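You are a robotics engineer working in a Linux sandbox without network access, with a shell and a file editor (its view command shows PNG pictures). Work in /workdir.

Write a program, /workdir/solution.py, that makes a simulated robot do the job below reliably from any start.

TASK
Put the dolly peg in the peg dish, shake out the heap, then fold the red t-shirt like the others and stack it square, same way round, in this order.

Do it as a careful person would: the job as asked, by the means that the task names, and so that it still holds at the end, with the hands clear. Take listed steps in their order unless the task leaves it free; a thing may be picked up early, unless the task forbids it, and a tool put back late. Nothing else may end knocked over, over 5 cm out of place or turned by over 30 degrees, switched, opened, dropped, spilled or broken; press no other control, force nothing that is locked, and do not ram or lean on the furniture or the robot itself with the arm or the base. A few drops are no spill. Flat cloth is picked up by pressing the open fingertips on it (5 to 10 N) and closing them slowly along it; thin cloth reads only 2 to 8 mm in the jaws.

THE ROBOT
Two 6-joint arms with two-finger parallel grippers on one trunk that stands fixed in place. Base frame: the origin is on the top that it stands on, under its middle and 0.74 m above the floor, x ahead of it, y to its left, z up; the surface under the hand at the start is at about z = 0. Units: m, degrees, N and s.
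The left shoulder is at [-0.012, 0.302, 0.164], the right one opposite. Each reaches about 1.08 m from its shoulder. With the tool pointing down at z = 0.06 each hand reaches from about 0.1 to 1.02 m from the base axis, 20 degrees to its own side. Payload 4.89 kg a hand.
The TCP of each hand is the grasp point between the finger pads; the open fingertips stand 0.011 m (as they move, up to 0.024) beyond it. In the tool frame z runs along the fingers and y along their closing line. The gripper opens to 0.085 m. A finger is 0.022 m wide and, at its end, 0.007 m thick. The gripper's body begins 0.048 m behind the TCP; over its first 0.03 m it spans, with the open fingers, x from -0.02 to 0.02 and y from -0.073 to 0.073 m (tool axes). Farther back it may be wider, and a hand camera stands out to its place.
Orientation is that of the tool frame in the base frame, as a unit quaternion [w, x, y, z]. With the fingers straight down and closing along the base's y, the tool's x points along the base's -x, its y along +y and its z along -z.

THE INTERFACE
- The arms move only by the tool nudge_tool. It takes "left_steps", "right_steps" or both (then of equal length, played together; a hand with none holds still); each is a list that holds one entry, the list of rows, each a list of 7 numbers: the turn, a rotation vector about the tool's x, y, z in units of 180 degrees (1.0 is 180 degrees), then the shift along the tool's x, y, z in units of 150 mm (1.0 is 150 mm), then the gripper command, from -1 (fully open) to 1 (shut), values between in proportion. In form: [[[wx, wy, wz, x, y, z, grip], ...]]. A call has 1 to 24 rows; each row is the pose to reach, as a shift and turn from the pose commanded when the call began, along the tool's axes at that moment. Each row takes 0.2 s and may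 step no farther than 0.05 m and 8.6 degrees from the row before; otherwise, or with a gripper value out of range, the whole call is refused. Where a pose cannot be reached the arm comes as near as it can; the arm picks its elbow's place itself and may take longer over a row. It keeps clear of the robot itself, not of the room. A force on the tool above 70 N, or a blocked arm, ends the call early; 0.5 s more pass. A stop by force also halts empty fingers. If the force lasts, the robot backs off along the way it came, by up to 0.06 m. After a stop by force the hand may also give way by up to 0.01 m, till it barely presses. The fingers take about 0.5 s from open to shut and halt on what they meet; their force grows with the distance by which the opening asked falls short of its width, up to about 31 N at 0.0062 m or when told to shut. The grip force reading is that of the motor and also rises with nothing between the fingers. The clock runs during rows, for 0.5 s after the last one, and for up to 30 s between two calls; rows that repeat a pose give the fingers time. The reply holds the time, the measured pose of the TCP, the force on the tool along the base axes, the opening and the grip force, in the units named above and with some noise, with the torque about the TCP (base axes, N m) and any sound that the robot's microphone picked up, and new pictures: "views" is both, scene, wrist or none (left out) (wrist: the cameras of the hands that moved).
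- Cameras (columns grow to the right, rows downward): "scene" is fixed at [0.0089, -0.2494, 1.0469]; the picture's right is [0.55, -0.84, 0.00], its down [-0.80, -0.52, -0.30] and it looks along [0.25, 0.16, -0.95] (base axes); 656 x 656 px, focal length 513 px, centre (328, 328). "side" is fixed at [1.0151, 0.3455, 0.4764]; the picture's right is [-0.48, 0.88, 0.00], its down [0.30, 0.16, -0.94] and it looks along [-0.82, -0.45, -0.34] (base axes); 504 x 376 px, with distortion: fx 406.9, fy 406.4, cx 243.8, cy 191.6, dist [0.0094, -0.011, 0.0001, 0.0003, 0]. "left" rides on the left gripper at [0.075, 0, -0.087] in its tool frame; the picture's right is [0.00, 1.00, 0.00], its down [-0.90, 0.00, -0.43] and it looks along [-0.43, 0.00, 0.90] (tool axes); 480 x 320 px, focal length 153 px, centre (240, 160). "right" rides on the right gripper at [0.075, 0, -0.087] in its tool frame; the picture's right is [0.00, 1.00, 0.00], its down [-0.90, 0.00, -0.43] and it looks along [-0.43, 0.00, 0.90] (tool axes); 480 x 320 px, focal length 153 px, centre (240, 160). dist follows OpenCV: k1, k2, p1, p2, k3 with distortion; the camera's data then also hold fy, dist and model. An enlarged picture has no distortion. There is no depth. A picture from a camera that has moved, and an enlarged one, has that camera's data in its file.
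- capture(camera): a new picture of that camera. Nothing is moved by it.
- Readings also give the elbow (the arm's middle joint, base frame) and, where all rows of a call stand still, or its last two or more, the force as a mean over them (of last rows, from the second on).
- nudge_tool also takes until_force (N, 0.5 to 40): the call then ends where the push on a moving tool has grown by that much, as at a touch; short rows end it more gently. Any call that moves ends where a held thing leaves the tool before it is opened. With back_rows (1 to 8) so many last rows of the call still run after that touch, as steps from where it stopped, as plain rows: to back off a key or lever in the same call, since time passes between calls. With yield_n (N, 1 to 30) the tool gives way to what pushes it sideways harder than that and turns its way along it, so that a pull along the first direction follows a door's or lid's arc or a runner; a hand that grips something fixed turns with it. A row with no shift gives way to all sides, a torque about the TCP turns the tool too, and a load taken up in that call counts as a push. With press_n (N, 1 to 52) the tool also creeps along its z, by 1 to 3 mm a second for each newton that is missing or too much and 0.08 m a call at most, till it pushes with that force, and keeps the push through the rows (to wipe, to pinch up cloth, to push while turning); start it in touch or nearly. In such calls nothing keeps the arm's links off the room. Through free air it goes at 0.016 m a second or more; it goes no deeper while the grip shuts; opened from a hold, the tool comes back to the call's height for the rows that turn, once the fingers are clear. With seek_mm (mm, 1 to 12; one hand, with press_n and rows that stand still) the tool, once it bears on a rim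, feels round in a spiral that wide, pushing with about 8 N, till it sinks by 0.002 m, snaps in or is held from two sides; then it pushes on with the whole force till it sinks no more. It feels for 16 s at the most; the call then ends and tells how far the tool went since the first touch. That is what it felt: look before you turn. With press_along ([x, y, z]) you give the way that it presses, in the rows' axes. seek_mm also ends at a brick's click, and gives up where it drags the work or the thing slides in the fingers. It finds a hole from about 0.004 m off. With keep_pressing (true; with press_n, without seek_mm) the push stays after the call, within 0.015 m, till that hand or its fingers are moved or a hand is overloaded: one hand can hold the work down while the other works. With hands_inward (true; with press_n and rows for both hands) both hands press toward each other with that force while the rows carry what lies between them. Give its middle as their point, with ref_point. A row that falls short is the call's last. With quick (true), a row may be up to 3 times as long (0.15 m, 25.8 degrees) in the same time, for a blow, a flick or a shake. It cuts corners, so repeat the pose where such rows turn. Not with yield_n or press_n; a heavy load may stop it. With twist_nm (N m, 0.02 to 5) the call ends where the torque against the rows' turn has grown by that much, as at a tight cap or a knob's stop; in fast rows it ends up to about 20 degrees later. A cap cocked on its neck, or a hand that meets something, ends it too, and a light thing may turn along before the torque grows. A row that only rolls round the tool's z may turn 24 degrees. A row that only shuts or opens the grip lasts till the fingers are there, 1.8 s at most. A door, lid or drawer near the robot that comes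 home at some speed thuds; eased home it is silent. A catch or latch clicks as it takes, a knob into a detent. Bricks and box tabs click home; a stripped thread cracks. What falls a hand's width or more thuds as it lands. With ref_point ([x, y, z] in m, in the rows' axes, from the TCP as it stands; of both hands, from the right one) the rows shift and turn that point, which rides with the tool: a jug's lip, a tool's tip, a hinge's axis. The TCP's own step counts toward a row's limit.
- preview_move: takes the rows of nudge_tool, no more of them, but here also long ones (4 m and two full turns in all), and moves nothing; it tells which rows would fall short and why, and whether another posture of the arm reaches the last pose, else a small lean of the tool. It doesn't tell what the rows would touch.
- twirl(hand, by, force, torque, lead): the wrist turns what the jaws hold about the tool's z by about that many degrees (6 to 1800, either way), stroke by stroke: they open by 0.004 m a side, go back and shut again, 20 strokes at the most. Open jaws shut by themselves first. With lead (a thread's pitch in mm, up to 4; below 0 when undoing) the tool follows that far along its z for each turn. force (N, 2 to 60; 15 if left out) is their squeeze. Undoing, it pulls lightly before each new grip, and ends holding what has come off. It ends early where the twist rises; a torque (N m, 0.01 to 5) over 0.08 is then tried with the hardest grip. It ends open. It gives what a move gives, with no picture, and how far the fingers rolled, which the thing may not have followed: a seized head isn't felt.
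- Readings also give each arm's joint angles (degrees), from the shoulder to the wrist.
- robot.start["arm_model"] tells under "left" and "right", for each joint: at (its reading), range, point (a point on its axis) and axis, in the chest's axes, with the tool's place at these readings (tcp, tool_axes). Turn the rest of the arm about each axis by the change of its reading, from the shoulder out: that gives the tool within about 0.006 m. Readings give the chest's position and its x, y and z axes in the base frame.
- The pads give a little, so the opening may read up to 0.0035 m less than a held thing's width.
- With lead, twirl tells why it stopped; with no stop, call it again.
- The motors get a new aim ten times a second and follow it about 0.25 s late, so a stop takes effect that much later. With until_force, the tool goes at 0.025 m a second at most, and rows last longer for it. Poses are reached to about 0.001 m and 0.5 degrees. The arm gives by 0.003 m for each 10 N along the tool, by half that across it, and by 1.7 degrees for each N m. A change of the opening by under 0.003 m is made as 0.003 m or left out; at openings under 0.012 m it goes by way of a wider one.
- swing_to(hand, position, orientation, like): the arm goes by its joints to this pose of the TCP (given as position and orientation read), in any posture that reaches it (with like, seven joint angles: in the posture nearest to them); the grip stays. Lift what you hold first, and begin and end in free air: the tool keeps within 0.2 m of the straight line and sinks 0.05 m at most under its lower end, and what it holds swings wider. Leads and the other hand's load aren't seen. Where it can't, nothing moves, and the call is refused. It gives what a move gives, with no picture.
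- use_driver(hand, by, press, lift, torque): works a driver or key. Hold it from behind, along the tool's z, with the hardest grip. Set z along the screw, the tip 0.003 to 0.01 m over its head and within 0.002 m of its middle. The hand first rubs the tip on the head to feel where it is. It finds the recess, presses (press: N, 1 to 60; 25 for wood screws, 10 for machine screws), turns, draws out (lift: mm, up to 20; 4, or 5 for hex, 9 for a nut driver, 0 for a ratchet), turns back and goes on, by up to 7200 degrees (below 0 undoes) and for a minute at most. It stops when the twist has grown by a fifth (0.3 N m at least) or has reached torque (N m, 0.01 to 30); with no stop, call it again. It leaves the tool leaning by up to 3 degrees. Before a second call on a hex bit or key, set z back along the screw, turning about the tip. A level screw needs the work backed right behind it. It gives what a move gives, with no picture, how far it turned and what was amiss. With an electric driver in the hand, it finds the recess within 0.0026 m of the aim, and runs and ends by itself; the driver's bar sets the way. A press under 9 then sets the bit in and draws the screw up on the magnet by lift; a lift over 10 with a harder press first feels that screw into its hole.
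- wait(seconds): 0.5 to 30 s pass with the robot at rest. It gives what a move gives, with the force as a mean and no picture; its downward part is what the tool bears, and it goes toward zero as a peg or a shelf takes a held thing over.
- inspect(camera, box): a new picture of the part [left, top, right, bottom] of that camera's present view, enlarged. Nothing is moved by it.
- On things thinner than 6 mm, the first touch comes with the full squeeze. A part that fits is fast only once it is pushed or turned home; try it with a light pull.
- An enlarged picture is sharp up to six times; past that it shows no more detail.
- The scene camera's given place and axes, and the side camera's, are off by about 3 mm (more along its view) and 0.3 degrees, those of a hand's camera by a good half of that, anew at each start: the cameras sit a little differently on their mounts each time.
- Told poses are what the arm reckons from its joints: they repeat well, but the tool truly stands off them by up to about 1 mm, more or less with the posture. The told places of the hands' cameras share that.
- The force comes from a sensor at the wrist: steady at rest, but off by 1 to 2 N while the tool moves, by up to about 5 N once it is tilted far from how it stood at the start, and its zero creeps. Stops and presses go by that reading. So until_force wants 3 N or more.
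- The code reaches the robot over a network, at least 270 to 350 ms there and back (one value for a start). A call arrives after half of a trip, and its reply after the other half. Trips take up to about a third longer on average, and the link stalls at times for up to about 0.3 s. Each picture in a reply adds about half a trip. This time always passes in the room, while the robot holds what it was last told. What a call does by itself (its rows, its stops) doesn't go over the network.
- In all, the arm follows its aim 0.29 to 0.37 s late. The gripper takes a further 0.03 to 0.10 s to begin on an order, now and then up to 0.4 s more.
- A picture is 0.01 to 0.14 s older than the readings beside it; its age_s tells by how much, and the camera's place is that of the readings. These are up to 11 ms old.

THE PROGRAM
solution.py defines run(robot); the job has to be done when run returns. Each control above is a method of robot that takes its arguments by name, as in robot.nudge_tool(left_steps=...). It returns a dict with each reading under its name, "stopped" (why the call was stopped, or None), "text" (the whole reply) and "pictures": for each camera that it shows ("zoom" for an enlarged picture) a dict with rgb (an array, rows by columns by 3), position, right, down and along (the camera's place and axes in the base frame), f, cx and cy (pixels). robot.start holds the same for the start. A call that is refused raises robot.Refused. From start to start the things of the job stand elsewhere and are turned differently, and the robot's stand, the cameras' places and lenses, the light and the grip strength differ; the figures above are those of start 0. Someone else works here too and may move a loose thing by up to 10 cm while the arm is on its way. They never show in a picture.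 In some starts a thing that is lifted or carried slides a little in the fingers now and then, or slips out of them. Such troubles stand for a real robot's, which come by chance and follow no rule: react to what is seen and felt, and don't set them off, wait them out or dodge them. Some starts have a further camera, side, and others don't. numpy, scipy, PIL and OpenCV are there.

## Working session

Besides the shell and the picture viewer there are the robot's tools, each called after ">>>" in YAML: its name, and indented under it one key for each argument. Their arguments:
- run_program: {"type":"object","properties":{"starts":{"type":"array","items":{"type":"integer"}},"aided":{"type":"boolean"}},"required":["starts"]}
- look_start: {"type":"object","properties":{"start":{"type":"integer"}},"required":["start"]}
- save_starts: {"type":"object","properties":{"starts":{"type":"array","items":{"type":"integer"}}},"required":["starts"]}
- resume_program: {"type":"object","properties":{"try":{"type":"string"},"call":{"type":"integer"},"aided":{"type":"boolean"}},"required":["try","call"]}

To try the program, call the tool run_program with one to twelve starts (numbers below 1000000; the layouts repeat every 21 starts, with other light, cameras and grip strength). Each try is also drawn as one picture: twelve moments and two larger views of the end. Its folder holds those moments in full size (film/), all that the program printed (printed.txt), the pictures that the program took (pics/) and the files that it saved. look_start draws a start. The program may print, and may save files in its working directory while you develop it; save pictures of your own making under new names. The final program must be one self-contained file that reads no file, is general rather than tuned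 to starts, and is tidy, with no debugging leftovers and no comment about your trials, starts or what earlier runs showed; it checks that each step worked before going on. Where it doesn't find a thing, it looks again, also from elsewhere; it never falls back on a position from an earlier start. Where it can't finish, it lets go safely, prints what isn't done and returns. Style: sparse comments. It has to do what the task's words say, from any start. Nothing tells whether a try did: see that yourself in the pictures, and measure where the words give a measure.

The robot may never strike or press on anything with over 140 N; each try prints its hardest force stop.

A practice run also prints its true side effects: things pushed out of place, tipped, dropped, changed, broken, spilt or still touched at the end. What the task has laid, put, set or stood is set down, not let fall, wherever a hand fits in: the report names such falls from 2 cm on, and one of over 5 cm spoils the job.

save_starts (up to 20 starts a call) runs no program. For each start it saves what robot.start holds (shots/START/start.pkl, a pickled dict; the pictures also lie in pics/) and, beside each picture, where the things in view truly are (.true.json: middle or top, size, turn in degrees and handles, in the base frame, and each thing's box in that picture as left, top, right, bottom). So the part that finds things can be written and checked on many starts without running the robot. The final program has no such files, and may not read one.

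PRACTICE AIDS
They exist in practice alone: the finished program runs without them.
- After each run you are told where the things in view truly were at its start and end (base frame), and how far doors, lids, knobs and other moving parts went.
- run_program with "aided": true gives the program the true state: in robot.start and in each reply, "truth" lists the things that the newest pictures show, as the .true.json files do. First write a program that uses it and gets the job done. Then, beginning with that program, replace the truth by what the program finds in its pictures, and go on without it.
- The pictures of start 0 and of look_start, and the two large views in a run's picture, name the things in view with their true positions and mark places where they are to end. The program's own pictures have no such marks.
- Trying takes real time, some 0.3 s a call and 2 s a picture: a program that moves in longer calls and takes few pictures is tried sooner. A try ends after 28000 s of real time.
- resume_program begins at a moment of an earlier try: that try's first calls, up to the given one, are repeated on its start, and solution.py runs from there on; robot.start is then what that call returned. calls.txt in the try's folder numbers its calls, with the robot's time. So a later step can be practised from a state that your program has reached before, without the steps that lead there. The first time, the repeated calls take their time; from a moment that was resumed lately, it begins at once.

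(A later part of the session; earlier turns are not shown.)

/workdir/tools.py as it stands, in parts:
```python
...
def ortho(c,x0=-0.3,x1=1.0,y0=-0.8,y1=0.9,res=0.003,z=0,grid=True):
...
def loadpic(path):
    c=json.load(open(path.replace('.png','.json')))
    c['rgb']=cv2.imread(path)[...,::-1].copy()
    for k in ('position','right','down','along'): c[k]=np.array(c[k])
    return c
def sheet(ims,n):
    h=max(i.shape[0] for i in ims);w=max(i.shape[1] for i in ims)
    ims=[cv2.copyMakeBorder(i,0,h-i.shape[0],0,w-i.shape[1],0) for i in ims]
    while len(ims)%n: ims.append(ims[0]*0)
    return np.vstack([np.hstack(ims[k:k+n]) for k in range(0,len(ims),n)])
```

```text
      [[0.59, 0.088, 0.006], [0.568, 0.397, 0.009], [0.265, 0.464, 0.004], [0.29, -0.017, 0.011]] [0.348, 0.234, 0.006] 0.73 0.024
   STOP ["stopped in row 1 (left hand): the force on the tool changed by as much as was asked; the commanded pose now lies on the row's line, as far along as the tool got"]
stretched 0.316 real 496 sim 83.5 ([0.449, 0.387, 0.446], [0.7, -2.4, -0.7], 0.0029) ([0.45, 0.071, 0.446], [0.1, 2.2, 0.1], 0.0035)
      [[0.462, 0.061, 0.426], [0.464, 0.392, 0.428], [0.481, 0.394, 0.091], [0.463, 0.056, 0.089]] [0.457, 0.218, 0.014] 0.13 0.434
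shaken real 520 sim 86.3 ([0.45, 0.381, 0.451], [-0.5, -1.1, 0.0], 0.0024) ([0.449, 0.08, 0.45], [0.1, 1.2, 0.2], 0.0035)
      [[0.461, 0.07, 0.429], [0.466, 0.386, 0.433], [0.454, 0.427, 0.097], [0.467, 0.047, 0.097]] [0.442, 0.222, 0.016] 0.16 0.438
look laid 1 real 567 sim 96.0 ([0.551, 0.62, 0.3], [-0.3, -0.3, -0.5], 0.0408) ([0.499, -0.301, 0.299], [-0.6, 0.1, -0.3], 0.0403)
      [[0.268, 0.077, 0.029], [0.263, 0.379, 0.013], [0.557, 0.436, 0.005], [0.564, 0.071, 0.017]] [0.644, 0.207, 0.002] 0.88 0.03

start 190: the program ran to its end; ended at 104 s after 32 calls; force stops 0; side effects: none; picture: runs/008_start190/film.png
truly, at the start (base frame, m): dolly peg middle [0.31, -0.331, 0.016], turned -28.0 degrees; peg dish top [0.308, -0.205, 0.012], turned 62.0 degrees; red t-shirt middle [0.359, 0.355, 0.032], its own corners (two of the hem, then the upper outer ends) [[0.377, 0.361, 0.021], [0.358, 0.369, 0.001], [0.331, 0.298, 0.001], [0.349, 0.462, 0.007]], the middle of its top edge [0.297, 0.367, 0.001], 20% lying open; folded yellow t-shirt middle [0.555, -0.202, 0.039], turned 91.0 degrees; folded blue t-shirt middle [0.556, -0.194, 0.018], turned 89.0 degrees; linen board middle [0.556, -0.197, 0.004], turned 90.0 degrees; peg board middle [0.337, -0.208, 0.004], turned 81.0 degrees; peg dish middle [0.308, -0.205, 0.02], turned 62.0 degrees
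truly, at the end (base frame, m): dolly peg middle [0.31, -0.331, 0.016], turned -28.0 degrees; peg dish top [0.308, -0.205, 0.012], turned 62.0 degrees; red t-shirt middle [0.346, 0.231, 0.005], its own corners (two of the hem, then the upper outer ends) [[0.543, 0.06, 0.009], [0.551, 0.348, 0.002], [0.249, 0.48, 0.011], [0.251, -0.003, 0.016]], the middle of its top edge [0.31, 0.248, 0.006], 75% lying open; folded yellow t-shirt middle [0.555, -0.202, 0.039], turned 91.0 degrees; folded blue t-shirt middle [0.556, -0.194, 0.018], turned 89.0 degrees; linen board middle [0.556, -0.197, 0.004], turned 90.0 degrees; peg board middle [0.337, -0.208, 0.004], turned 81.0 degrees; peg dish middle [0.308, -0.205, 0.02], turned 62.0 degrees
0.404, 0.26, 0.025] 0.38 0.045
pinched real 438 sim 59.1 ([0.471, 0.474, 0.027], [1.5, -0.8, 7.4], 0.0043) ([0.361, 0.059, 0.027], [0.0, 0.2, 8.8], 0.0035)
      [[0.366, 0.048, 0.001], [0.447, 0.21, 0.001], [0.479, 0.492, 0.004], [0.47, 0.054, 0.008]] [0.407, 0.265, 0.027] 0.36 0.044
   STOP ["stopped in row 2 (left hand): the force on the tool changed by as much as was asked; the commanded pose now lies on the row's line, as far along as the tool got"]
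stretched 0.507 real 513 sim 65.5 ([0.449, 0.483, 0.447], [0.1, -3.2, -0.2], 0.0043) ([0.45, -0.024, 0.447], [-0.6, 3.7, -0.3], 0.0035)
      [[0.455, -0.033, 0.415], [0.451, 0.206, 0.255], [0.455, 0.501, 0.418], [0.473, 0.112, 0.2]] [0.49, 0.353, 0.293] 0.17 0.447
shaken real 540 sim 68.3 ([0.45, 0.476, 0.47], [0.0, -2.0, -0.6], 0.0043) ([0.449, -0.016, 0.47], [0.6, 2.7, 0.2], 0.0035)
      [[0.455, -0.025, 0.439], [0.455, 0.206, 0.267], [0.456, 0.494, 0.441], [0.48, 0.109, 0.216]] [0.492, 0.352, 0.309] 0.17 0.47
look laid 0 real 607 sim 77.9 ([0.55, 0.62, 0.3], [-0.4, -0.2, -0.5], 0.0403) ([0.5, -0.3, 0.3], [-0.2, 0.2, -0.1], 0.0403)
      [[0.28, -0.023, 0.005], [0.439, 0.204, 0.001], [0.276, 0.479, 0.008], [0.515, 0.112, 0.003]] [0.434, 0.356, 0.002] 0.56 0.032
pair 3 [array([0.276, 0.479]), array([0.515, 0.112])]
pinched real 649 sim 84.9 ([0.271, 0.462, 0.027], [0.7, 1.5, 5.9], 0.0035) ([0.502, 0.119, 0.027], [0.1, 1.0, 6.8], 0.0029)
      [[0.28, -0.023, 0.005], [0.439, 0.202, 0.001], [0.265, 0.48, 0.004], [0.515, 0.112, 0.008]] [0.436, 0.351, 0.002] 0.54 0.033
   STOP ["stopped in row 2 (right hand): the force on the tool changed by as much as was asked; the commanded pose now lies on the row's line, as far along as the tool got"]
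stretched 0.477 real 699 sim 91.3 ([0.449, 0.469, 0.448], [-0.4, -3.0, -0.4], 0.0032) ([0.448, -0.008, 0.448], [-0.2, 2.9, -0.3], 0.0029)
      [[0.431, 0.075, 0.116], [0.449, 0.355, 0.118], [0.451, 0.488, 0.426], [0.462, -0.016, 0.428]] [0.491, 0.236, 0.407] 0.18 0.444
shaken real 720 sim 94.1 ([0.45, 0.461, 0.47], [-0.4, -1.2, -0.5], 0.0032) ([0.451, -0.001, 0.47], [0.3, 1.9, -0.4], 0.0029)
      [[0.423, 0.073, 0.132], [0.445, 0.358, 0.133], [0.452, 0.481, 0.448], [0.465, -0.009, 0.451]] [0.494, 0.236, 0.42] 0.18 0.466
look laid 1 real 759 sim 103.7 ([0.55, 0.62, 0.3], [0.2, 0.0, 0.1], 0.0403) ([0.501, -0.301, 0.3], [0.0, 1.4, 0.5], 0.0397)
      [[0.543, 0.06, 0.009], [0.551, 0.348, 0.002], [0.249, 0.48, 0.011], [0.251, -0.003, 0.016]] [0.31, 0.248, 0.006] 0.75 0.024

start 211: the program ran to its end; ended at 99 s after 32 calls; force stops 0; side effects: none; picture: runs/008_start211/film.png
truly, at the start (base frame, m): dolly peg middle [0.31, -0.331, 0.016], turned -28.0 degrees; peg dish top [0.308, -0.205, 0.012], turned 62.0 degrees; red t-shirt middle [0.359, 0.355, 0.032], its own corners (two of the hem, then the upper outer ends) [[0.377, 0.361, 0.021], [0.358, 0.369, 0.001], [0.331, 0.298, 0.001], [0.349, 0.462, 0.007]], the middle of its top edge [0.297, 0.367, 0.001], 20% lying open; folded yellow t-shirt middle [0.555, -0.202, 0.039], turned 91.0 degrees; folded blue t-shirt middle [0.556, -0.194, 0.018], turned 89.0 degrees; linen board middle [0.556, -0.197, 0.004], turned 90.0 degrees; peg board middle [0.337, -0.208, 0.004], turned 81.0 degrees; peg dish middle [0.308, -0.205, 0.02], turned 62.0 degrees
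truly, at the end (base frame, m): dolly peg middle [0.31, -0.331, 0.016], turned -28.0 degrees; peg dish top [0.308, -0.205, 0.012], turned 62.0 degrees; red t-shirt middle [0.38, 0.25, 0.011], its own corners (two of the hem, then the upper outer ends) [[0.262, 0.16, 0.017], [0.546, 0.15, 0.011], [0.565, 0.266, 0.018], [0.268, 0.144, 0.026]], the middle of its top edge [0.329, 0.327, 0.021], 46% lying open; folded yellow t-shirt middle [0.555, -0.202, 0.039], turned 91.0 degrees; folded blue t-shirt middle [0.556, -0.194, 0.018], turned 89.0 degrees; linen board middle [0.556, -0.197, 0.004], turned 90.0 degrees; peg board middle [0.337, -0.208, 0.004], turned 81.0 degrees; peg dish middle [0.308, -0.205, 0.02], turned 62.0 degrees
3, 0.009]] [0.515, 0.29, 0.002] 0.41 0.048
pinched real 287 sim 49.6 ([0.491, 0.522, 0.024], [0.7, -0.1, 6.8], 0.0032) ([0.391, 0.082, 0.027], [0.4, 1.0, 6.2], 0.0036)
      [[0.392, 0.094, 0.001], [0.447, 0.213, 0.01], [0.491, 0.521, 0.007], [0.391, 0.064, 0.001]] [0.515, 0.288, 0.002] 0.4 0.048
   STOP ["stopped in row 2 (right hand): the force on the tool changed by as much as was asked; the commanded pose now lies on the row's line, as far along as the tool got"]
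stretched 0.510 real 365 sim 55.9 ([0.45, 0.485, 0.446], [0.5, -3.7, -0.3], 0.0036) ([0.448, -0.025, 0.447], [0.4, 3.7, -0.3], 0.0036)
      [[0.449, -0.013, 0.421], [0.461, 0.14, 0.393], [0.449, 0.484, 0.429], [0.448, -0.042, 0.421]] [0.481, 0.231, 0.374] 0.21 0.449
shaken real 394 sim 58.8 ([0.448, 0.478, 0.45], [0.5, -2.0, -0.4], 0.0036) ([0.45, -0.018, 0.449], [0.4, 1.6, -0.5], 0.004)
      [[0.451, -0.006, 0.423], [0.457, 0.145, 0.385], [0.448, 0.477, 0.433], [0.45, -0.035, 0.424]] [0.474, 0.232, 0.361] 0.22 0.448
look laid 0 real 488 sim 68.3 ([0.549, 0.62, 0.3], [0.2, 0.2, -0.1], 0.0404) ([0.5, -0.301, 0.299], [0.0, 0.5, 0.1], 0.04)
      [[0.283, 0.009, 0.017], [0.323, 0.153, 0.038], [0.27, 0.477, 0.012], [0.288, -0.01, 0.022]] [0.352, 0.24, 0.026] 0.31 0.043
pair 1 [array([0.323, 0.153]), array([0.283, 0.009])]
pinched real 609 sim 80.0 ([0.306, 0.154, 0.037], [-0.7, -1.9, 6.8], 0.006) ([0.282, 0.025, 0.03], [1.6, 1.0, 7.1], 0.0076)
      [[0.284, 0.01, 0.011], [0.321, 0.154, 0.017], [0.287, 0.469, 0.012], [0.295, -0.005, 0.017]] [0.354, 0.223, 0.021] 0.3 0.041
   STOP ["stopped in row 1 (left hand): the force on the tool changed by as much as was asked; the commanded pose now lies on the row's line, as far along as the tool got"]
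stretched 0.138 real 654 sim 85.0 ([0.45, 0.299, 0.446], [0.4, -1.7, 0.0], 0.0032) ([0.449, 0.161, 0.448], [0.0, 1.5, -0.1], 0.0064)
      [[0.451, 0.152, 0.427], [0.494, 0.154, 0.14], [0.501, 0.308, 0.106], [0.459, 0.137, 0.434]] [0.51, 0.312, 0.366] 0.14 0.443
shaken real 677 sim 87.9 ([0.449, 0.292, 0.45], [0.3, -0.5, -0.3], 0.0032) ([0.45, 0.168, 0.45], [1.1, -0.3, -0.7], 0.0064)
      [[0.452, 0.16, 0.428], [0.476, 0.125, 0.142], [0.524, 0.23, 0.124], [0.46, 0.145, 0.436]] [0.509, 0.275, 0.372] 0.13 0.445
look laid 1 real 721 sim 97.9 ([0.551, 0.62, 0.3], [0.4, 0.0, 0.1], 0.04) ([0.501, -0.3, 0.301], [0.4, 0.0, 0.4], 0.0396)
      [[0.262, 0.16, 0.017], [0.546, 0.15, 0.011], [0.565, 0.266, 0.018], [0.268, 0.144, 0.026]] [0.329, 0.327, 0.021] 0.46 0.053

start 232: the program ran to its end; ended at 103 s after 32 calls; force stops 0; side effects: none; picture: runs/008_start232/film.png
truly, at the start (base frame, m): dolly peg middle [0.31, -0.331, 0.016], turned -28.0 degrees; peg dish top [0.308, -0.205, 0.012], turned 62.0 degrees; red t-shirt middle [0.359, 0.355, 0.032], its own corners (two of the hem, then the upper outer ends) [[0.377, 0.361, 0.021], [0.358, 0.369, 0.001], [0.331, 0.298, 0.001], [0.349, 0.462, 0.007]], the middle of its top edge [0.297, 0.367, 0.001], 20% lying open; folded yellow t-shirt middle [0.555, -0.202, 0.039], turned 91.0 degrees; folded blue t-shirt middle [0.556, -0.194, 0.018], turned 89.0 degrees; linen board middle [0.556, -0.197, 0.004], turned 90.0 degrees; peg board middle [0.337, -0.208, 0.004], turned 81.0 degrees; peg dish middle [0.308, -0.205, 0.02], turned 62.0 degrees
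truly, at the end (base frame, m): dolly peg middle [0.31, -0.331, 0.016], turned -28.0 degrees; peg dish top [0.308, -0.205, 0.012], turned 62.0 degrees; red t-shirt middle [0.395, 0.222, 0.007], its own corners (two of the hem, then the upper outer ends) [[0.262, 0.102, 0.013], [0.248, 0.386, 0.015], [0.435, 0.359, 0.001], [0.533, 0.009, 0.005]], the middle of its top edge [0.586, 0.247, 0.002], 72% lying open; folded yellow t-shirt middle [0.555, -0.202, 0.039], turned 91.0 degrees; folded blue t-shirt middle [0.556, -0.194, 0.018], turned 89.0 degrees; linen board middle [0.556, -0.197, 0.004], turned 90.0 degrees; peg board middle [0.337, -0.208, 0.004], turned 81.0 degrees; peg dish middle [0.308, -0.205, 0.02], turned 62.0 degrees
 0.111, 0.02] 0.42 0.044
pinched real 297 sim 53.3 ([0.501, 0.498, 0.027], [-1.5, -0.2, 8.3], 0.0041) ([0.342, 0.104, 0.028], [0.2, 0.2, 7.3], 0.0027)
      [[0.465, 0.269, 0.012], [0.509, 0.491, 0.001], [0.402, 0.174, 0.021], [0.365, 0.086, 0.003]] [0.362, 0.108, 0.005] 0.41 0.045
   STOP ["stopped in row 2 (right hand): the force on the tool changed by as much as was asked; the commanded pose now lies on the row's line, as far along as the tool got"]
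stretched 0.501 real 351 sim 59.7 ([0.45, 0.48, 0.447], [-0.2, -3.5, -0.3], 0.0041) ([0.449, -0.021, 0.447], [-0.1, 3.6, -0.3], 0.0027)
      [[0.449, 0.283, 0.218], [0.458, 0.471, 0.418], [0.491, 0.207, 0.263], [0.464, -0.025, 0.387]] [0.456, -0.004, 0.413] 0.22 0.439
shaken real 384 sim 62.4 ([0.449, 0.473, 0.451], [-0.1, -1.6, 0.1], 0.0041) ([0.45, -0.013, 0.451], [-0.5, 2.7, 0.3], 0.0027)
      [[0.473, 0.285, 0.213], [0.457, 0.464, 0.422], [0.484, 0.201, 0.252], [0.466, -0.02, 0.393]] [0.458, 0.001, 0.416] 0.22 0.443
look laid 0 real 459 sim 71.8 ([0.55, 0.62, 0.301], [-0.1, -0.4, 0.1], 0.0401) ([0.501, -0.3, 0.301], [-0.2, 1.1, 0.5], 0.0401)
      [[0.477, 0.301, 0.002], [0.289, 0.47, 0.006], [0.457, 0.218, 0.011], [0.309, -0.01, 0.011]] [0.283, 0.04, 0.029] 0.51 0.031
pair 0 [array([0.289, 0.47 ]), array([0.477, 0.301])]
pinched real 529 sim 83.8 ([0.289, 0.454, 0.026], [-0.7, -0.4, 7.7], 0.0044) ([0.462, 0.3, 0.026], [-1.6, 1.5, 7.3], 0.0031)
      [[0.475, 0.302, 0.001], [0.285, 0.484, 0.009], [0.464, 0.227, 0.011], [0.31, -0.01, 0.01]] [0.29, 0.042, 0.026] 0.49 0.029
   STOP ["stopped in row 1 (left hand): the force on the tool changed by as much as was asked; the commanded pose now lies on the row's line, as far along as the tool got"]
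stretched 0.273 real 587 sim 89.7 ([0.45, 0.366, 0.448], [-0.4, -1.9, 0.0], 0.0037) ([0.45, 0.093, 0.446], [0.3, 3.1, -0.8], 0.0031)
      [[0.464, 0.095, 0.421], [0.453, 0.391, 0.421], [0.355, 0.303, 0.155], [0.446, 0.074, 0.091]] [0.439, 0.246, 0.054] 0.12 0.446
shaken real 613 sim 92.5 ([0.451, 0.359, 0.451], [-0.1, -1.0, -0.3], 0.0037) ([0.449, 0.1, 0.45], [0.1, 1.3, -0.3], 0.0031)
      [[0.463, 0.102, 0.425], [0.453, 0.385, 0.424], [0.402, 0.277, 0.151], [0.449, 0.077, 0.094]] [0.435, 0.247, 0.054] 0.12 0.449
look laid 1 real 664 sim 102.2 ([0.55, 0.621, 0.3], [-0.2, 0.2, 0.2], 0.0394) ([0.5, -0.3, 0.3], [0.6, 0.5, -0.2], 0.0405)
      [[0.262, 0.102, 0.013], [0.248, 0.386, 0.015], [0.435, 0.359, 0.001], [0.533, 0.009, 0.005]] [0.586, 0.247, 0.002] 0.72 0.037
```

```bash
cd /workdir; cat > grid.py <<'E'
import sys,glob
from tools import *
# grid.py runprefix pattern cols res [x0 x1 y0 y1] [index slice]
pre,pat,n,res=sys.argv[1],sys.argv[2],int(sys.argv[3]),float(sys.argv[4])
box=[float(v) for v in sys.argv[5].split(',')] if len(sys.argv)>5 else [.12,.75,-.12,.58]
sl=eval('np.s_['+sys.argv[6]+']') if len(sys.argv)>6 else np.s_[:]
ims=[]
for r in sorted(glob.glob(f'runs/{pre}*'),key=lambda r:int(r.split('start')[1])):
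    for f in np.array(sorted(glob.glob(f'{r}/pics/{pat}.png')))[sl]:
        im=ortho(loadpic(f),*box,res=res,grid=False)
        cv2.putText(im,r.split('start')[1]+':'+f.split('/')[-1][:3],(3,14),0,.5,(0,255,255),1); ims.append(im)
cv2.imwrite('v/a.jpg',sheet(ims,n),[1,90]); print(len(ims))
E
python3 grid.py 008 '*zoom' 8 0.0028 .12,.75,-.12,.58 1:5
```

```text
47
```

View /workdir/v/a.jpg

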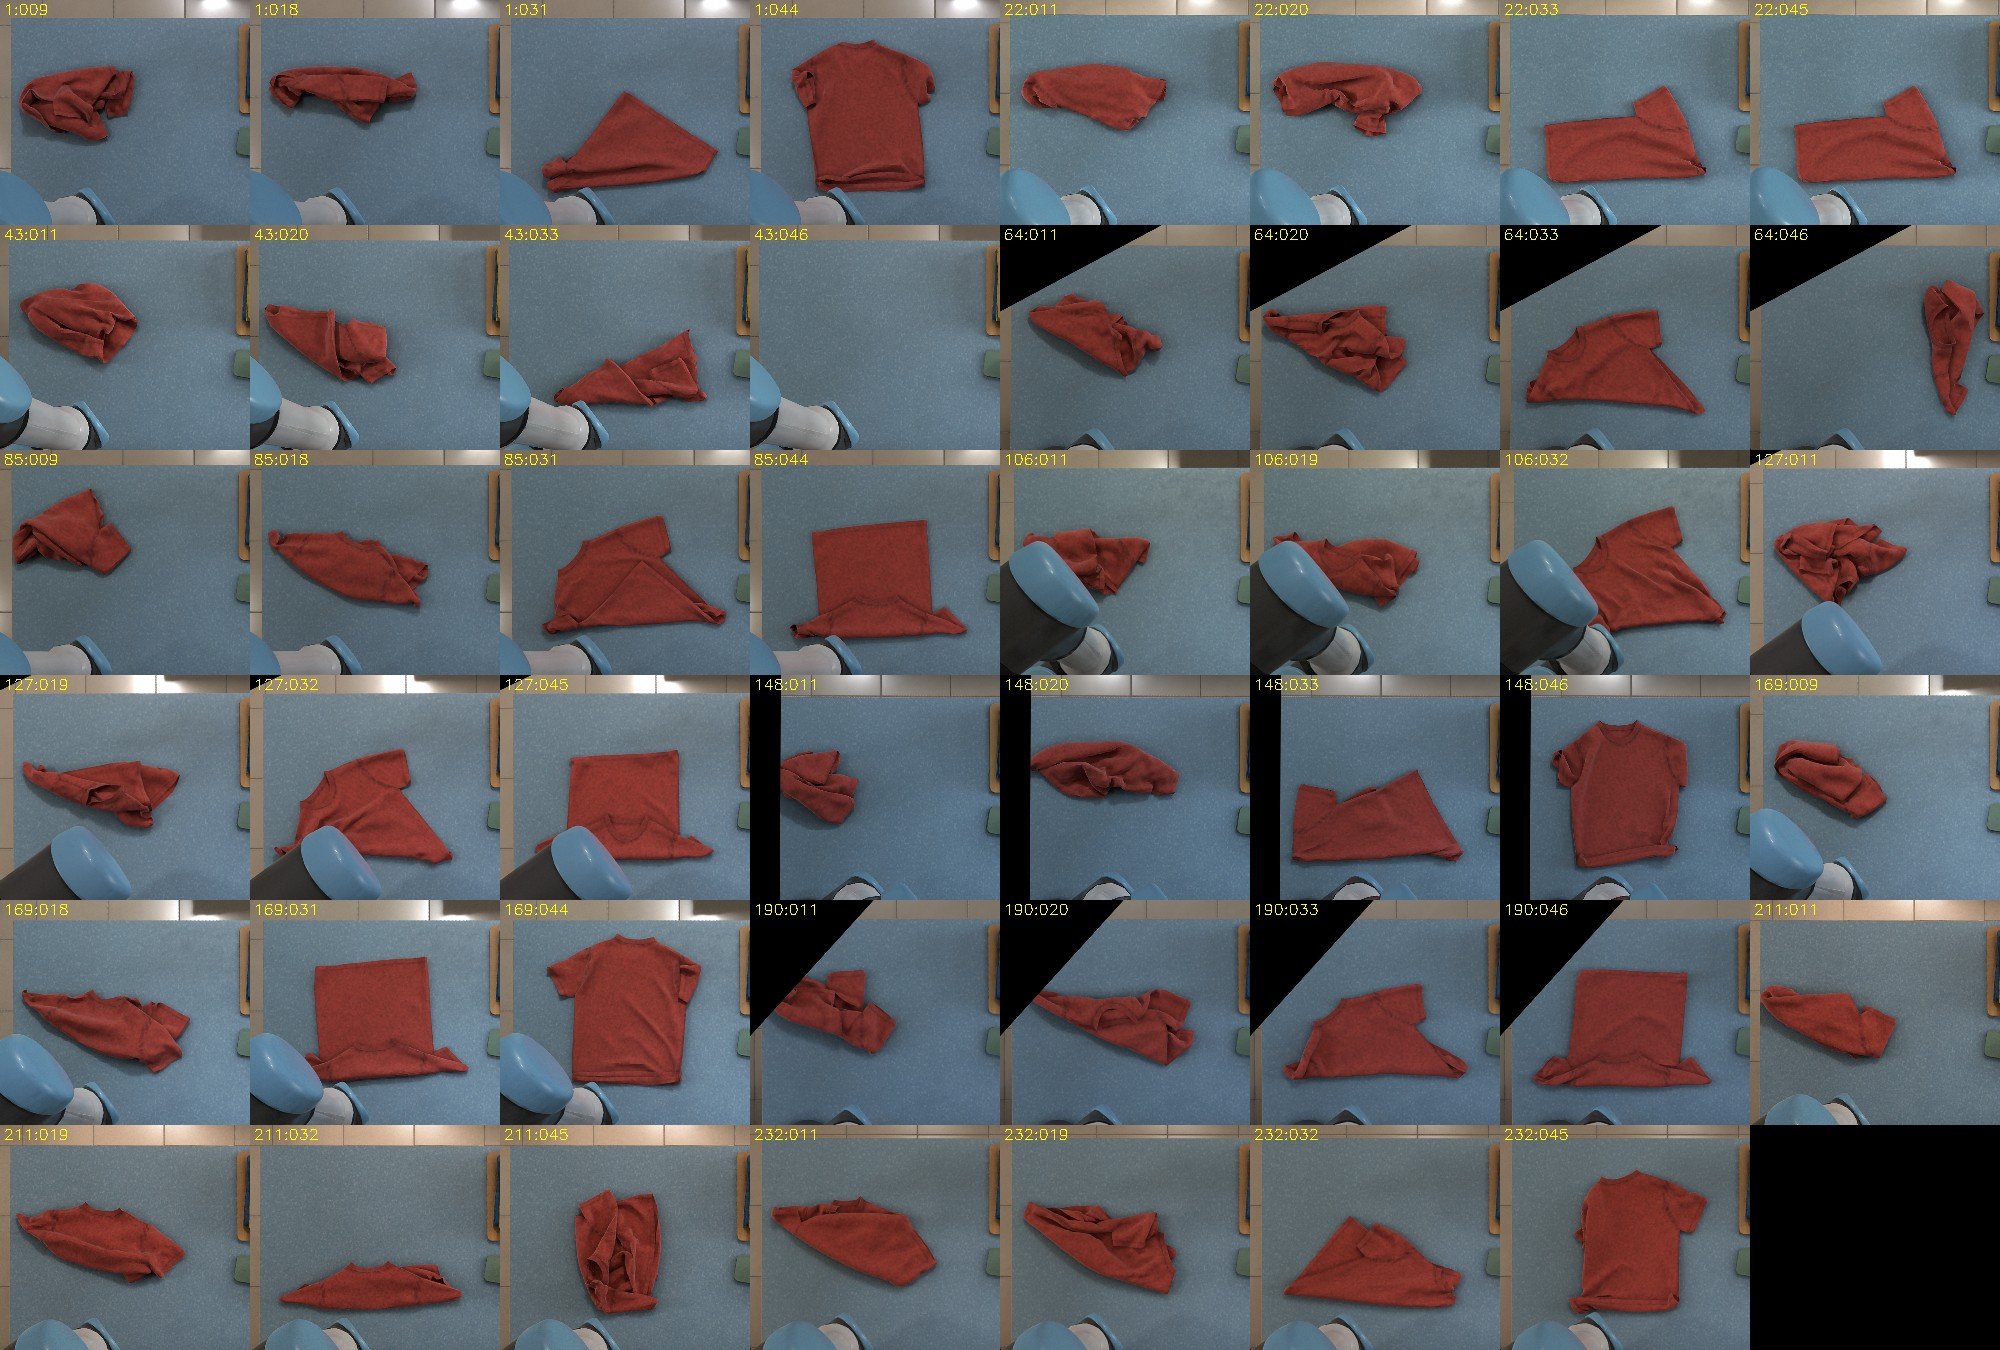

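```bash
cd /workdir; ls; ls runs | tail -20; wc -l src/*; cat src/a_head.py src/b_arms.py
```

```text
grid.py
pics
runs
sh.py
shots
solution.py
src
start0
t_fk.py
tools.py
v
003_start1
004_start1
004_start16
004_start3
004_start6
005_start3
006_start3
008_start1
008_start106
008_start127
008_start148
008_start169
008_start190
008_start211
008_start22
008_start232
008_start43
008_start64
008_start85
   51 src/a_head.py
  226 src/b_arms.py
   27 src/e1.py
   52 src/e2.py
   34 src/e3.py
   35 src/e4.py
   54 src/e5.py
   75 src/motion0.py
   49 src/util0.py
   63 src/x_util.py
    1 src/x_var.py
  667 total
"""Put the dolly peg in its dish, shake out the red t-shirt, fold it like the others and stack it."""
import itertools

import cv2
import numpy as np
from scipy import ndimage, optimize
from scipy.spatial.transform import Rotation

HANDS = ("left", "right")
SIDE = {"left": 1, "right": -1}
OTHER = {"left": "right", "right": "left"}
WIDE = 0.085
UP = np.array([0.0, 0.0, 1.0])


class GiveUp(Exception):
    pass


def norm(v):
    return np.linalg.norm(v, axis=-1)


def unit(v):
    v = np.asarray(v, float)
    return v / np.maximum(norm(v), 1e-9)[..., None]


def heading(v):
    v = np.asarray(v, float)
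    return np.degrees(np.arctan2(v[..., 1], v[..., 0]))


def towards(angle):
    return np.stack([np.cos(np.radians(angle)), np.sin(np.radians(angle))], -1)


def across(v):
    v = np.asarray(v, float)
    return np.stack([-v[..., 1], v[..., 0]], -1)


def wrap(angle, period=360):
    return (angle + period / 2) % period - period / 2


def at_height(xy, z):
    xy = np.asarray(xy, float)[..., :2]
    return np.concatenate([xy, np.broadcast_to(z, xy.shape[:-1])[..., None]], -1)


# ---------------------------------------------------------------- arms
# A pose is [x, y, z, yaw, lean x, lean y, opening]. At yaw 0 the jaws close along the base's y;
# the lean (degrees) is the way that the fingers point, off the vertical.

def pose(xy, z, yaw, opening, lean=(0, 0)):
    return np.array([xy[0], xy[1], z, yaw, lean[0], lean[1], opening], float)


def changed(old, xy=None, z=None, yaw=None, opening=None, lean=None):
    new = np.array(old, float)
    for where, value in ((slice(0, 2), xy), (2, z), (3, yaw), (slice(4, 6), lean), (6, opening)):
        if value is not None:
            new[where] = value
    return new


def tool_turn(poses):
    poses = np.atleast_2d(poses)
    nil = np.zeros(len(poses))
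    lean = Rotation.from_rotvec(np.c_[poses[:, 5], -poses[:, 4], nil], degrees=True)
    return lean * Rotation.from_rotvec(np.c_[nil, nil, poses[:, 3]], degrees=True) * Rotation.from_quat([0, 1, 0, 0])


def tip_reach(opening):
    """How far the fingertips stand beyond the TCP."""
    return np.sqrt(0.057 ** 2 - np.maximum(opening / 2 - 0.005, 0) ** 2) - 0.0327


def segment_gaps(a, b, c, d):
    u, v, w = b - a, d - c, a - c
    uu, uv, vv, uw, vw = ((p * q).sum(-1) for p, q in ((u, u), (u, v), (v, v), (u, w), (v, w)))
    s = np.clip((uv * vw - vv * uw) / (uu * vv - uv ** 2 + 1e-12), 0, 1)
    t = np.clip((uv * s + vw) / (vv + 1e-12), 0, 1)
    s = np.clip((uv * t - uw) / (uu + 1e-12), 0, 1)
    return norm(w + s[..., None] * u - t[..., None] * v)


class Arm:
    """Reach and outline (capsules, from the base out to the hand's camera) of one arm."""
    RADII = np.array([0.075, 0.062, 0.052, 0.062, 0.044, 0.042, 0.042, 0.042, 0.022, 0.014, 0.022])
    NEAREST, FARTHEST = 0.21, 0.785

    def __init__(self, start, hand):
        model = start["arm_model"][hand]
        point = np.array(model["point"]) + start["chest position"]
        axis = np.array(model["axis"])
        self.side, self.base = SIDE[hand], point[0]
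        flat = point - np.outer((point - self.base) @ axis[1], axis[1])
        wrist = point[5] + axis[5] * ((point[6] - point[5]) @ axis[5])
        self.upper, self.fore = norm(flat[3] - flat[1]), norm(flat[4] - flat[3])
        self.offset, self.link = abs((wrist - self.base) @ axis[1]), norm(wrist - point[5])
        self.tool = norm(np.array(model["tcp"]) + start["chest position"] - wrist)

    def solve(self, poses):
        poses = np.atleast_2d(poses)
        axes = tool_turn(poses).as_matrix()
        wrist = poses[:, :3] - self.tool * axes[..., 2]
        out = (wrist - self.base)[:, :2]
        swing = heading(out) + self.side * np.degrees(np.arcsin(np.minimum(self.offset / norm(out), 1)))
        ahead = at_height(towards(swing), 0)
        inward = self.side * np.cross(ahead, UP)
        link = unit(self.side * np.cross(inward, axes[..., 2]))
        knuckle = wrist - self.link * link - self.offset * inward
        return dict(axes=axes, wrist=wrist, swing=swing, ahead=ahead, inward=inward, link=link, knuckle=knuckle,
                    span=norm(knuckle - self.base), radial=((knuckle - self.base) * ahead).sum(-1))

    def slack(self, poses):
        """By how much (m) the poses lie inside the arm's easy reach."""
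        s = self.solve(poses)
        return np.minimum.reduce([self.FARTHEST - s["span"], s["span"] - self.NEAREST, s["radial"] - 0.13])

    def leaned(self, poses, most=60):
        """The poses, leaned away from the base or toward it as little as reach asks."""
        poses = np.array(np.atleast_2d(poses), float)
        short = np.nonzero(self.slack(poses) < 0)[0]
        if len(short):
            far = self.solve(poses[short])["span"] > 0.6
            way = unit(poses[short, :2] - self.base[:2]) * np.where(far, 1, -1)[:, None]
            low, high = np.zeros(len(short)), np.full(len(short), float(most))
            for _ in range(9):
                trial = poses[short]
                trial[:, 4:6] += way * (low + high)[:, None] / 2
                good = self.slack(trial) >= 0
                low, high = np.where(good, low, (low + high) / 2), np.where(good, (low + high) / 2, high)
            poses[short, 4:6] += way * high[:, None]
        return poses

    def capsules(self, poses):
        poses = np.atleast_2d(poses)
        s = self.solve(poses)
        base, inward, knuckle, wrist, tcp = self.base + 0 * s["wrist"], s["inward"], s["knuckle"], s["wrist"], poses[:, :3]
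        x, y, z = s["axes"].transpose(2, 0, 1)
        span = np.minimum(s["span"], self.upper + self.fore - 1e-4)
        rise = np.arctan2(knuckle[:, 2] - base[:, 2], s["radial"])
        rise += np.arccos(np.clip((span ** 2 + self.upper ** 2 - self.fore ** 2) / (2 * span * self.upper), -1, 1))
        elbow = base + self.upper * (np.cos(rise)[:, None] * s["ahead"] + np.sin(rise)[:, None] * UP)
        jaws = np.maximum(poses[:, 6:7] / 2 + 0.01, 0.042)
        tips = poses[:, 6:7] / 2
        ends = [(base - 0.12 * UP, base), (base, base + 0.16 * inward), (base + 0.138 * inward, elbow + 0.138 * inward),
                (elbow + 0.16 * inward, elbow), (elbow, knuckle), (knuckle - 0.02 * inward, knuckle + self.offset * inward),
                (wrist - (self.link + 0.03) * s["link"], wrist), (wrist - 0.03 * z, tcp - 0.11 * z),
                (tcp - 0.055 * z - jaws * y, tcp - 0.055 * z + jaws * y), (tcp - tips * y, tcp + tips * y),
                (tcp - 0.12 * z, tcp - 0.095 * z + 0.075 * x)]
        return np.array(ends).transpose(1, 2, 0, 3)

    def easy_yaw(self, xy):
        return float(self.solve(pose(xy, 0.1, 0, 0))["swing"][0])


class Arms:
    """Plays straight runs of poses on both arms and keeps track of what was commanded."""
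    MAST = np.array([[[0.04, 0, 0.03], [-0.04, 0, 0.1]], [[-0.04, 0, 0.1], [-0.04, 0, 1.0]]])
    MAST_RADII = np.array([0.045, 0.03])

    def __init__(self, robot):
        self.robot, self.now = robot, dict(robot.start)
        self.arm = {h: Arm(robot.start, h) for h in HANDS}
        self.sent = {h: np.array([0, 0, 0, 0, 0, 0, robot.start[h + "_opening"]], float) for h in HANDS}
        self.moved_at = dict.fromkeys(HANDS, -10.0)
        self.aim = {}
        for h in HANDS:
            self.reread(h)

    def call(self, name, **arguments):
        reply = getattr(self.robot, name)(**arguments)
        self.now.update(reply)
        return reply

    def place(self, hand):
        return np.array(self.now[hand + "_position"], float)

    def opening(self, hand):
        return self.now[hand + "_opening"]

    def force(self, hand):
        return np.array(self.now[hand + "_wrist_force"], float)

    def reread(self, hand):
        turn = Rotation.from_quat(np.roll(self.now[hand + "_orientation"], -1))
        z = turn.apply(UP)
        lean = unit(z[:2]) * np.degrees(np.arccos(np.clip(-z[2], -1, 1)))
        upright = Rotation.from_rotvec([-lean[1], lean[0], 0], degrees=True) * turn
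        easy = self.arm[hand].easy_yaw(self.place(hand))
        yaw = easy + wrap(heading(upright.apply([-1, 0, 0])) - easy)
        self.sent[hand] = pose(self.place(hand), self.place(hand)[2], yaw, min(self.sent[hand][6], WIDE), lean)
        self.aim[hand] = self.sent[hand].copy()

    def true_up(self, hand):
        """At rest in free air the reading tells the commanded place."""
        if self.now["time_s"] - self.moved_at[hand] > 0.3:
            self.sent[hand][:3] = self.place(hand)

    def clearance(self, poses):
        """Least gap (m) between the two arms and the mast, for each pair of poses."""
        ends = {h: self.arm[h].capsules(poses.get(h, self.sent[h])) for h in HANDS}
        (a, b), (c, d), radii = ends["left"], ends["right"], Arm.RADII
        gap = (segment_gaps(a[:, :, None], b[:, :, None], c[:, None], d[:, None]) - radii[:, None] - radii).min((1, 2))
        for a, b in ends.values():
            mast = segment_gaps(a[:, 2:, None], b[:, 2:, None], self.MAST[:, 0], self.MAST[:, 1])
            gap = np.minimum(gap, (mast - radii[2:, None] - self.MAST_RADII).min((1, 2)))
        return gap

    def track(self, ways, step=0.048, turn=8.2, origin=None):
        """Rows (as poses) through the waypoints; all hands pass their n-th waypoints together."""
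        last = {h: (origin or self.aim)[h] for h in ways}
        rows = {h: [] for h in ways}
        share = np.linspace(0, 1, 41)
        for goals in zip(*ways.values()):
            goals = dict(zip(ways, goals))
            cost = np.zeros(len(share) - 1)
            for h, goal in goals.items():
                line = self.arm[h].leaned(last[h] + share[:, None] * (goal - last[h]))
                turns = tool_turn(line)
                angle = np.degrees((turns[:-1].inv() * turns[1:]).magnitude())
                cost = np.maximum.reduce([cost, norm(np.diff(line[:, :3], axis=0)) / step, angle / turn])
            total = np.r_[0, np.cumsum(cost + 1e-6)]
            count = int(np.ceil(total[-1]))
            stops = np.interp(total[-1] * np.arange(1, count + 1) / count, total, share)
            for h, goal in goals.items():
                rows[h] += list(last[h] + stops[:, None] * (goal - last[h]))
            last = goals
        return {h: np.array(r) for h, r in rows.items()}

    def play(self, track, **options):
        """Sends the rows; returns whether all of them ran."""
        track = {h: np.array(t, float) for h, t in track.items()}
        sent = {h: self.arm[h].leaned(t) for h, t in track.items()}
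        limit = (0.149, 25.5) if options.get("quick") else (0.0495, 8.5)
        while True:
            over = np.zeros(len(next(iter(sent.values()))), bool)
            before = {h: np.vstack([self.sent[h], t[:-1]]) for h, t in sent.items()}
            for h, t in sent.items():
                angle = np.degrees((tool_turn(before[h]).inv() * tool_turn(t)).magnitude())
                over |= (norm(t[:, :3] - before[h][:, :3]) > limit[0]) | (angle > limit[1])
            if not over.any():
                break
            sent = {h: np.insert(t, np.nonzero(over)[0], ((t + before[h]) / 2)[over], 0) for h, t in sent.items()}
        for first in range(0, len(over), 24):
            part = {h: t[first:first + 24] for h, t in sent.items()}
            steps = {}
            for h, t in part.items():
                back = tool_turn(self.sent[h])[0].inv()
                grip = np.clip(1 - 2 * t[:, 6] / WIDE, -1, 1)
                rows = np.c_[(back * tool_turn(t)).as_rotvec() / np.pi, back.apply(t[:, :3] - self.sent[h][:3]) / 0.15, grip]
                steps[h + "_steps"] = [rows.tolist()]
            reply = self.call("nudge_tool", **steps, **options)
            short = "out of reach" in reply["text"]
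            for h, t in part.items():
                self.moved_at[h] = reply["time_s"]
                upright = np.ptp(np.vstack([self.sent[h], t])[:, 3:6], axis=0).max() < 0.01
                self.sent[h], self.aim[h] = t[-1].copy(), track[h][-1].copy()
                if short or (reply["stopped"] and not upright):
                    self.reread(h)
                elif reply["stopped"] or "press_n" in options:
                    self.sent[h][:3] = self.aim[h][:3] = self.place(h)
            if short or reply["stopped"]:
                self.trouble = reply["stopped"] or "out of reach"
                print('   STOP', [l for l in reply['text'].split('\n') if 'reach' in l or 'stop' in l])  #DBG
                return False
        return True

    def go(self, ways, step=0.048, rest=0, **options):
        track = self.track(ways, step)
        return self.play({h: np.vstack([t] + [t[-1]] * rest) for h, t in track.items()}, **options)
```

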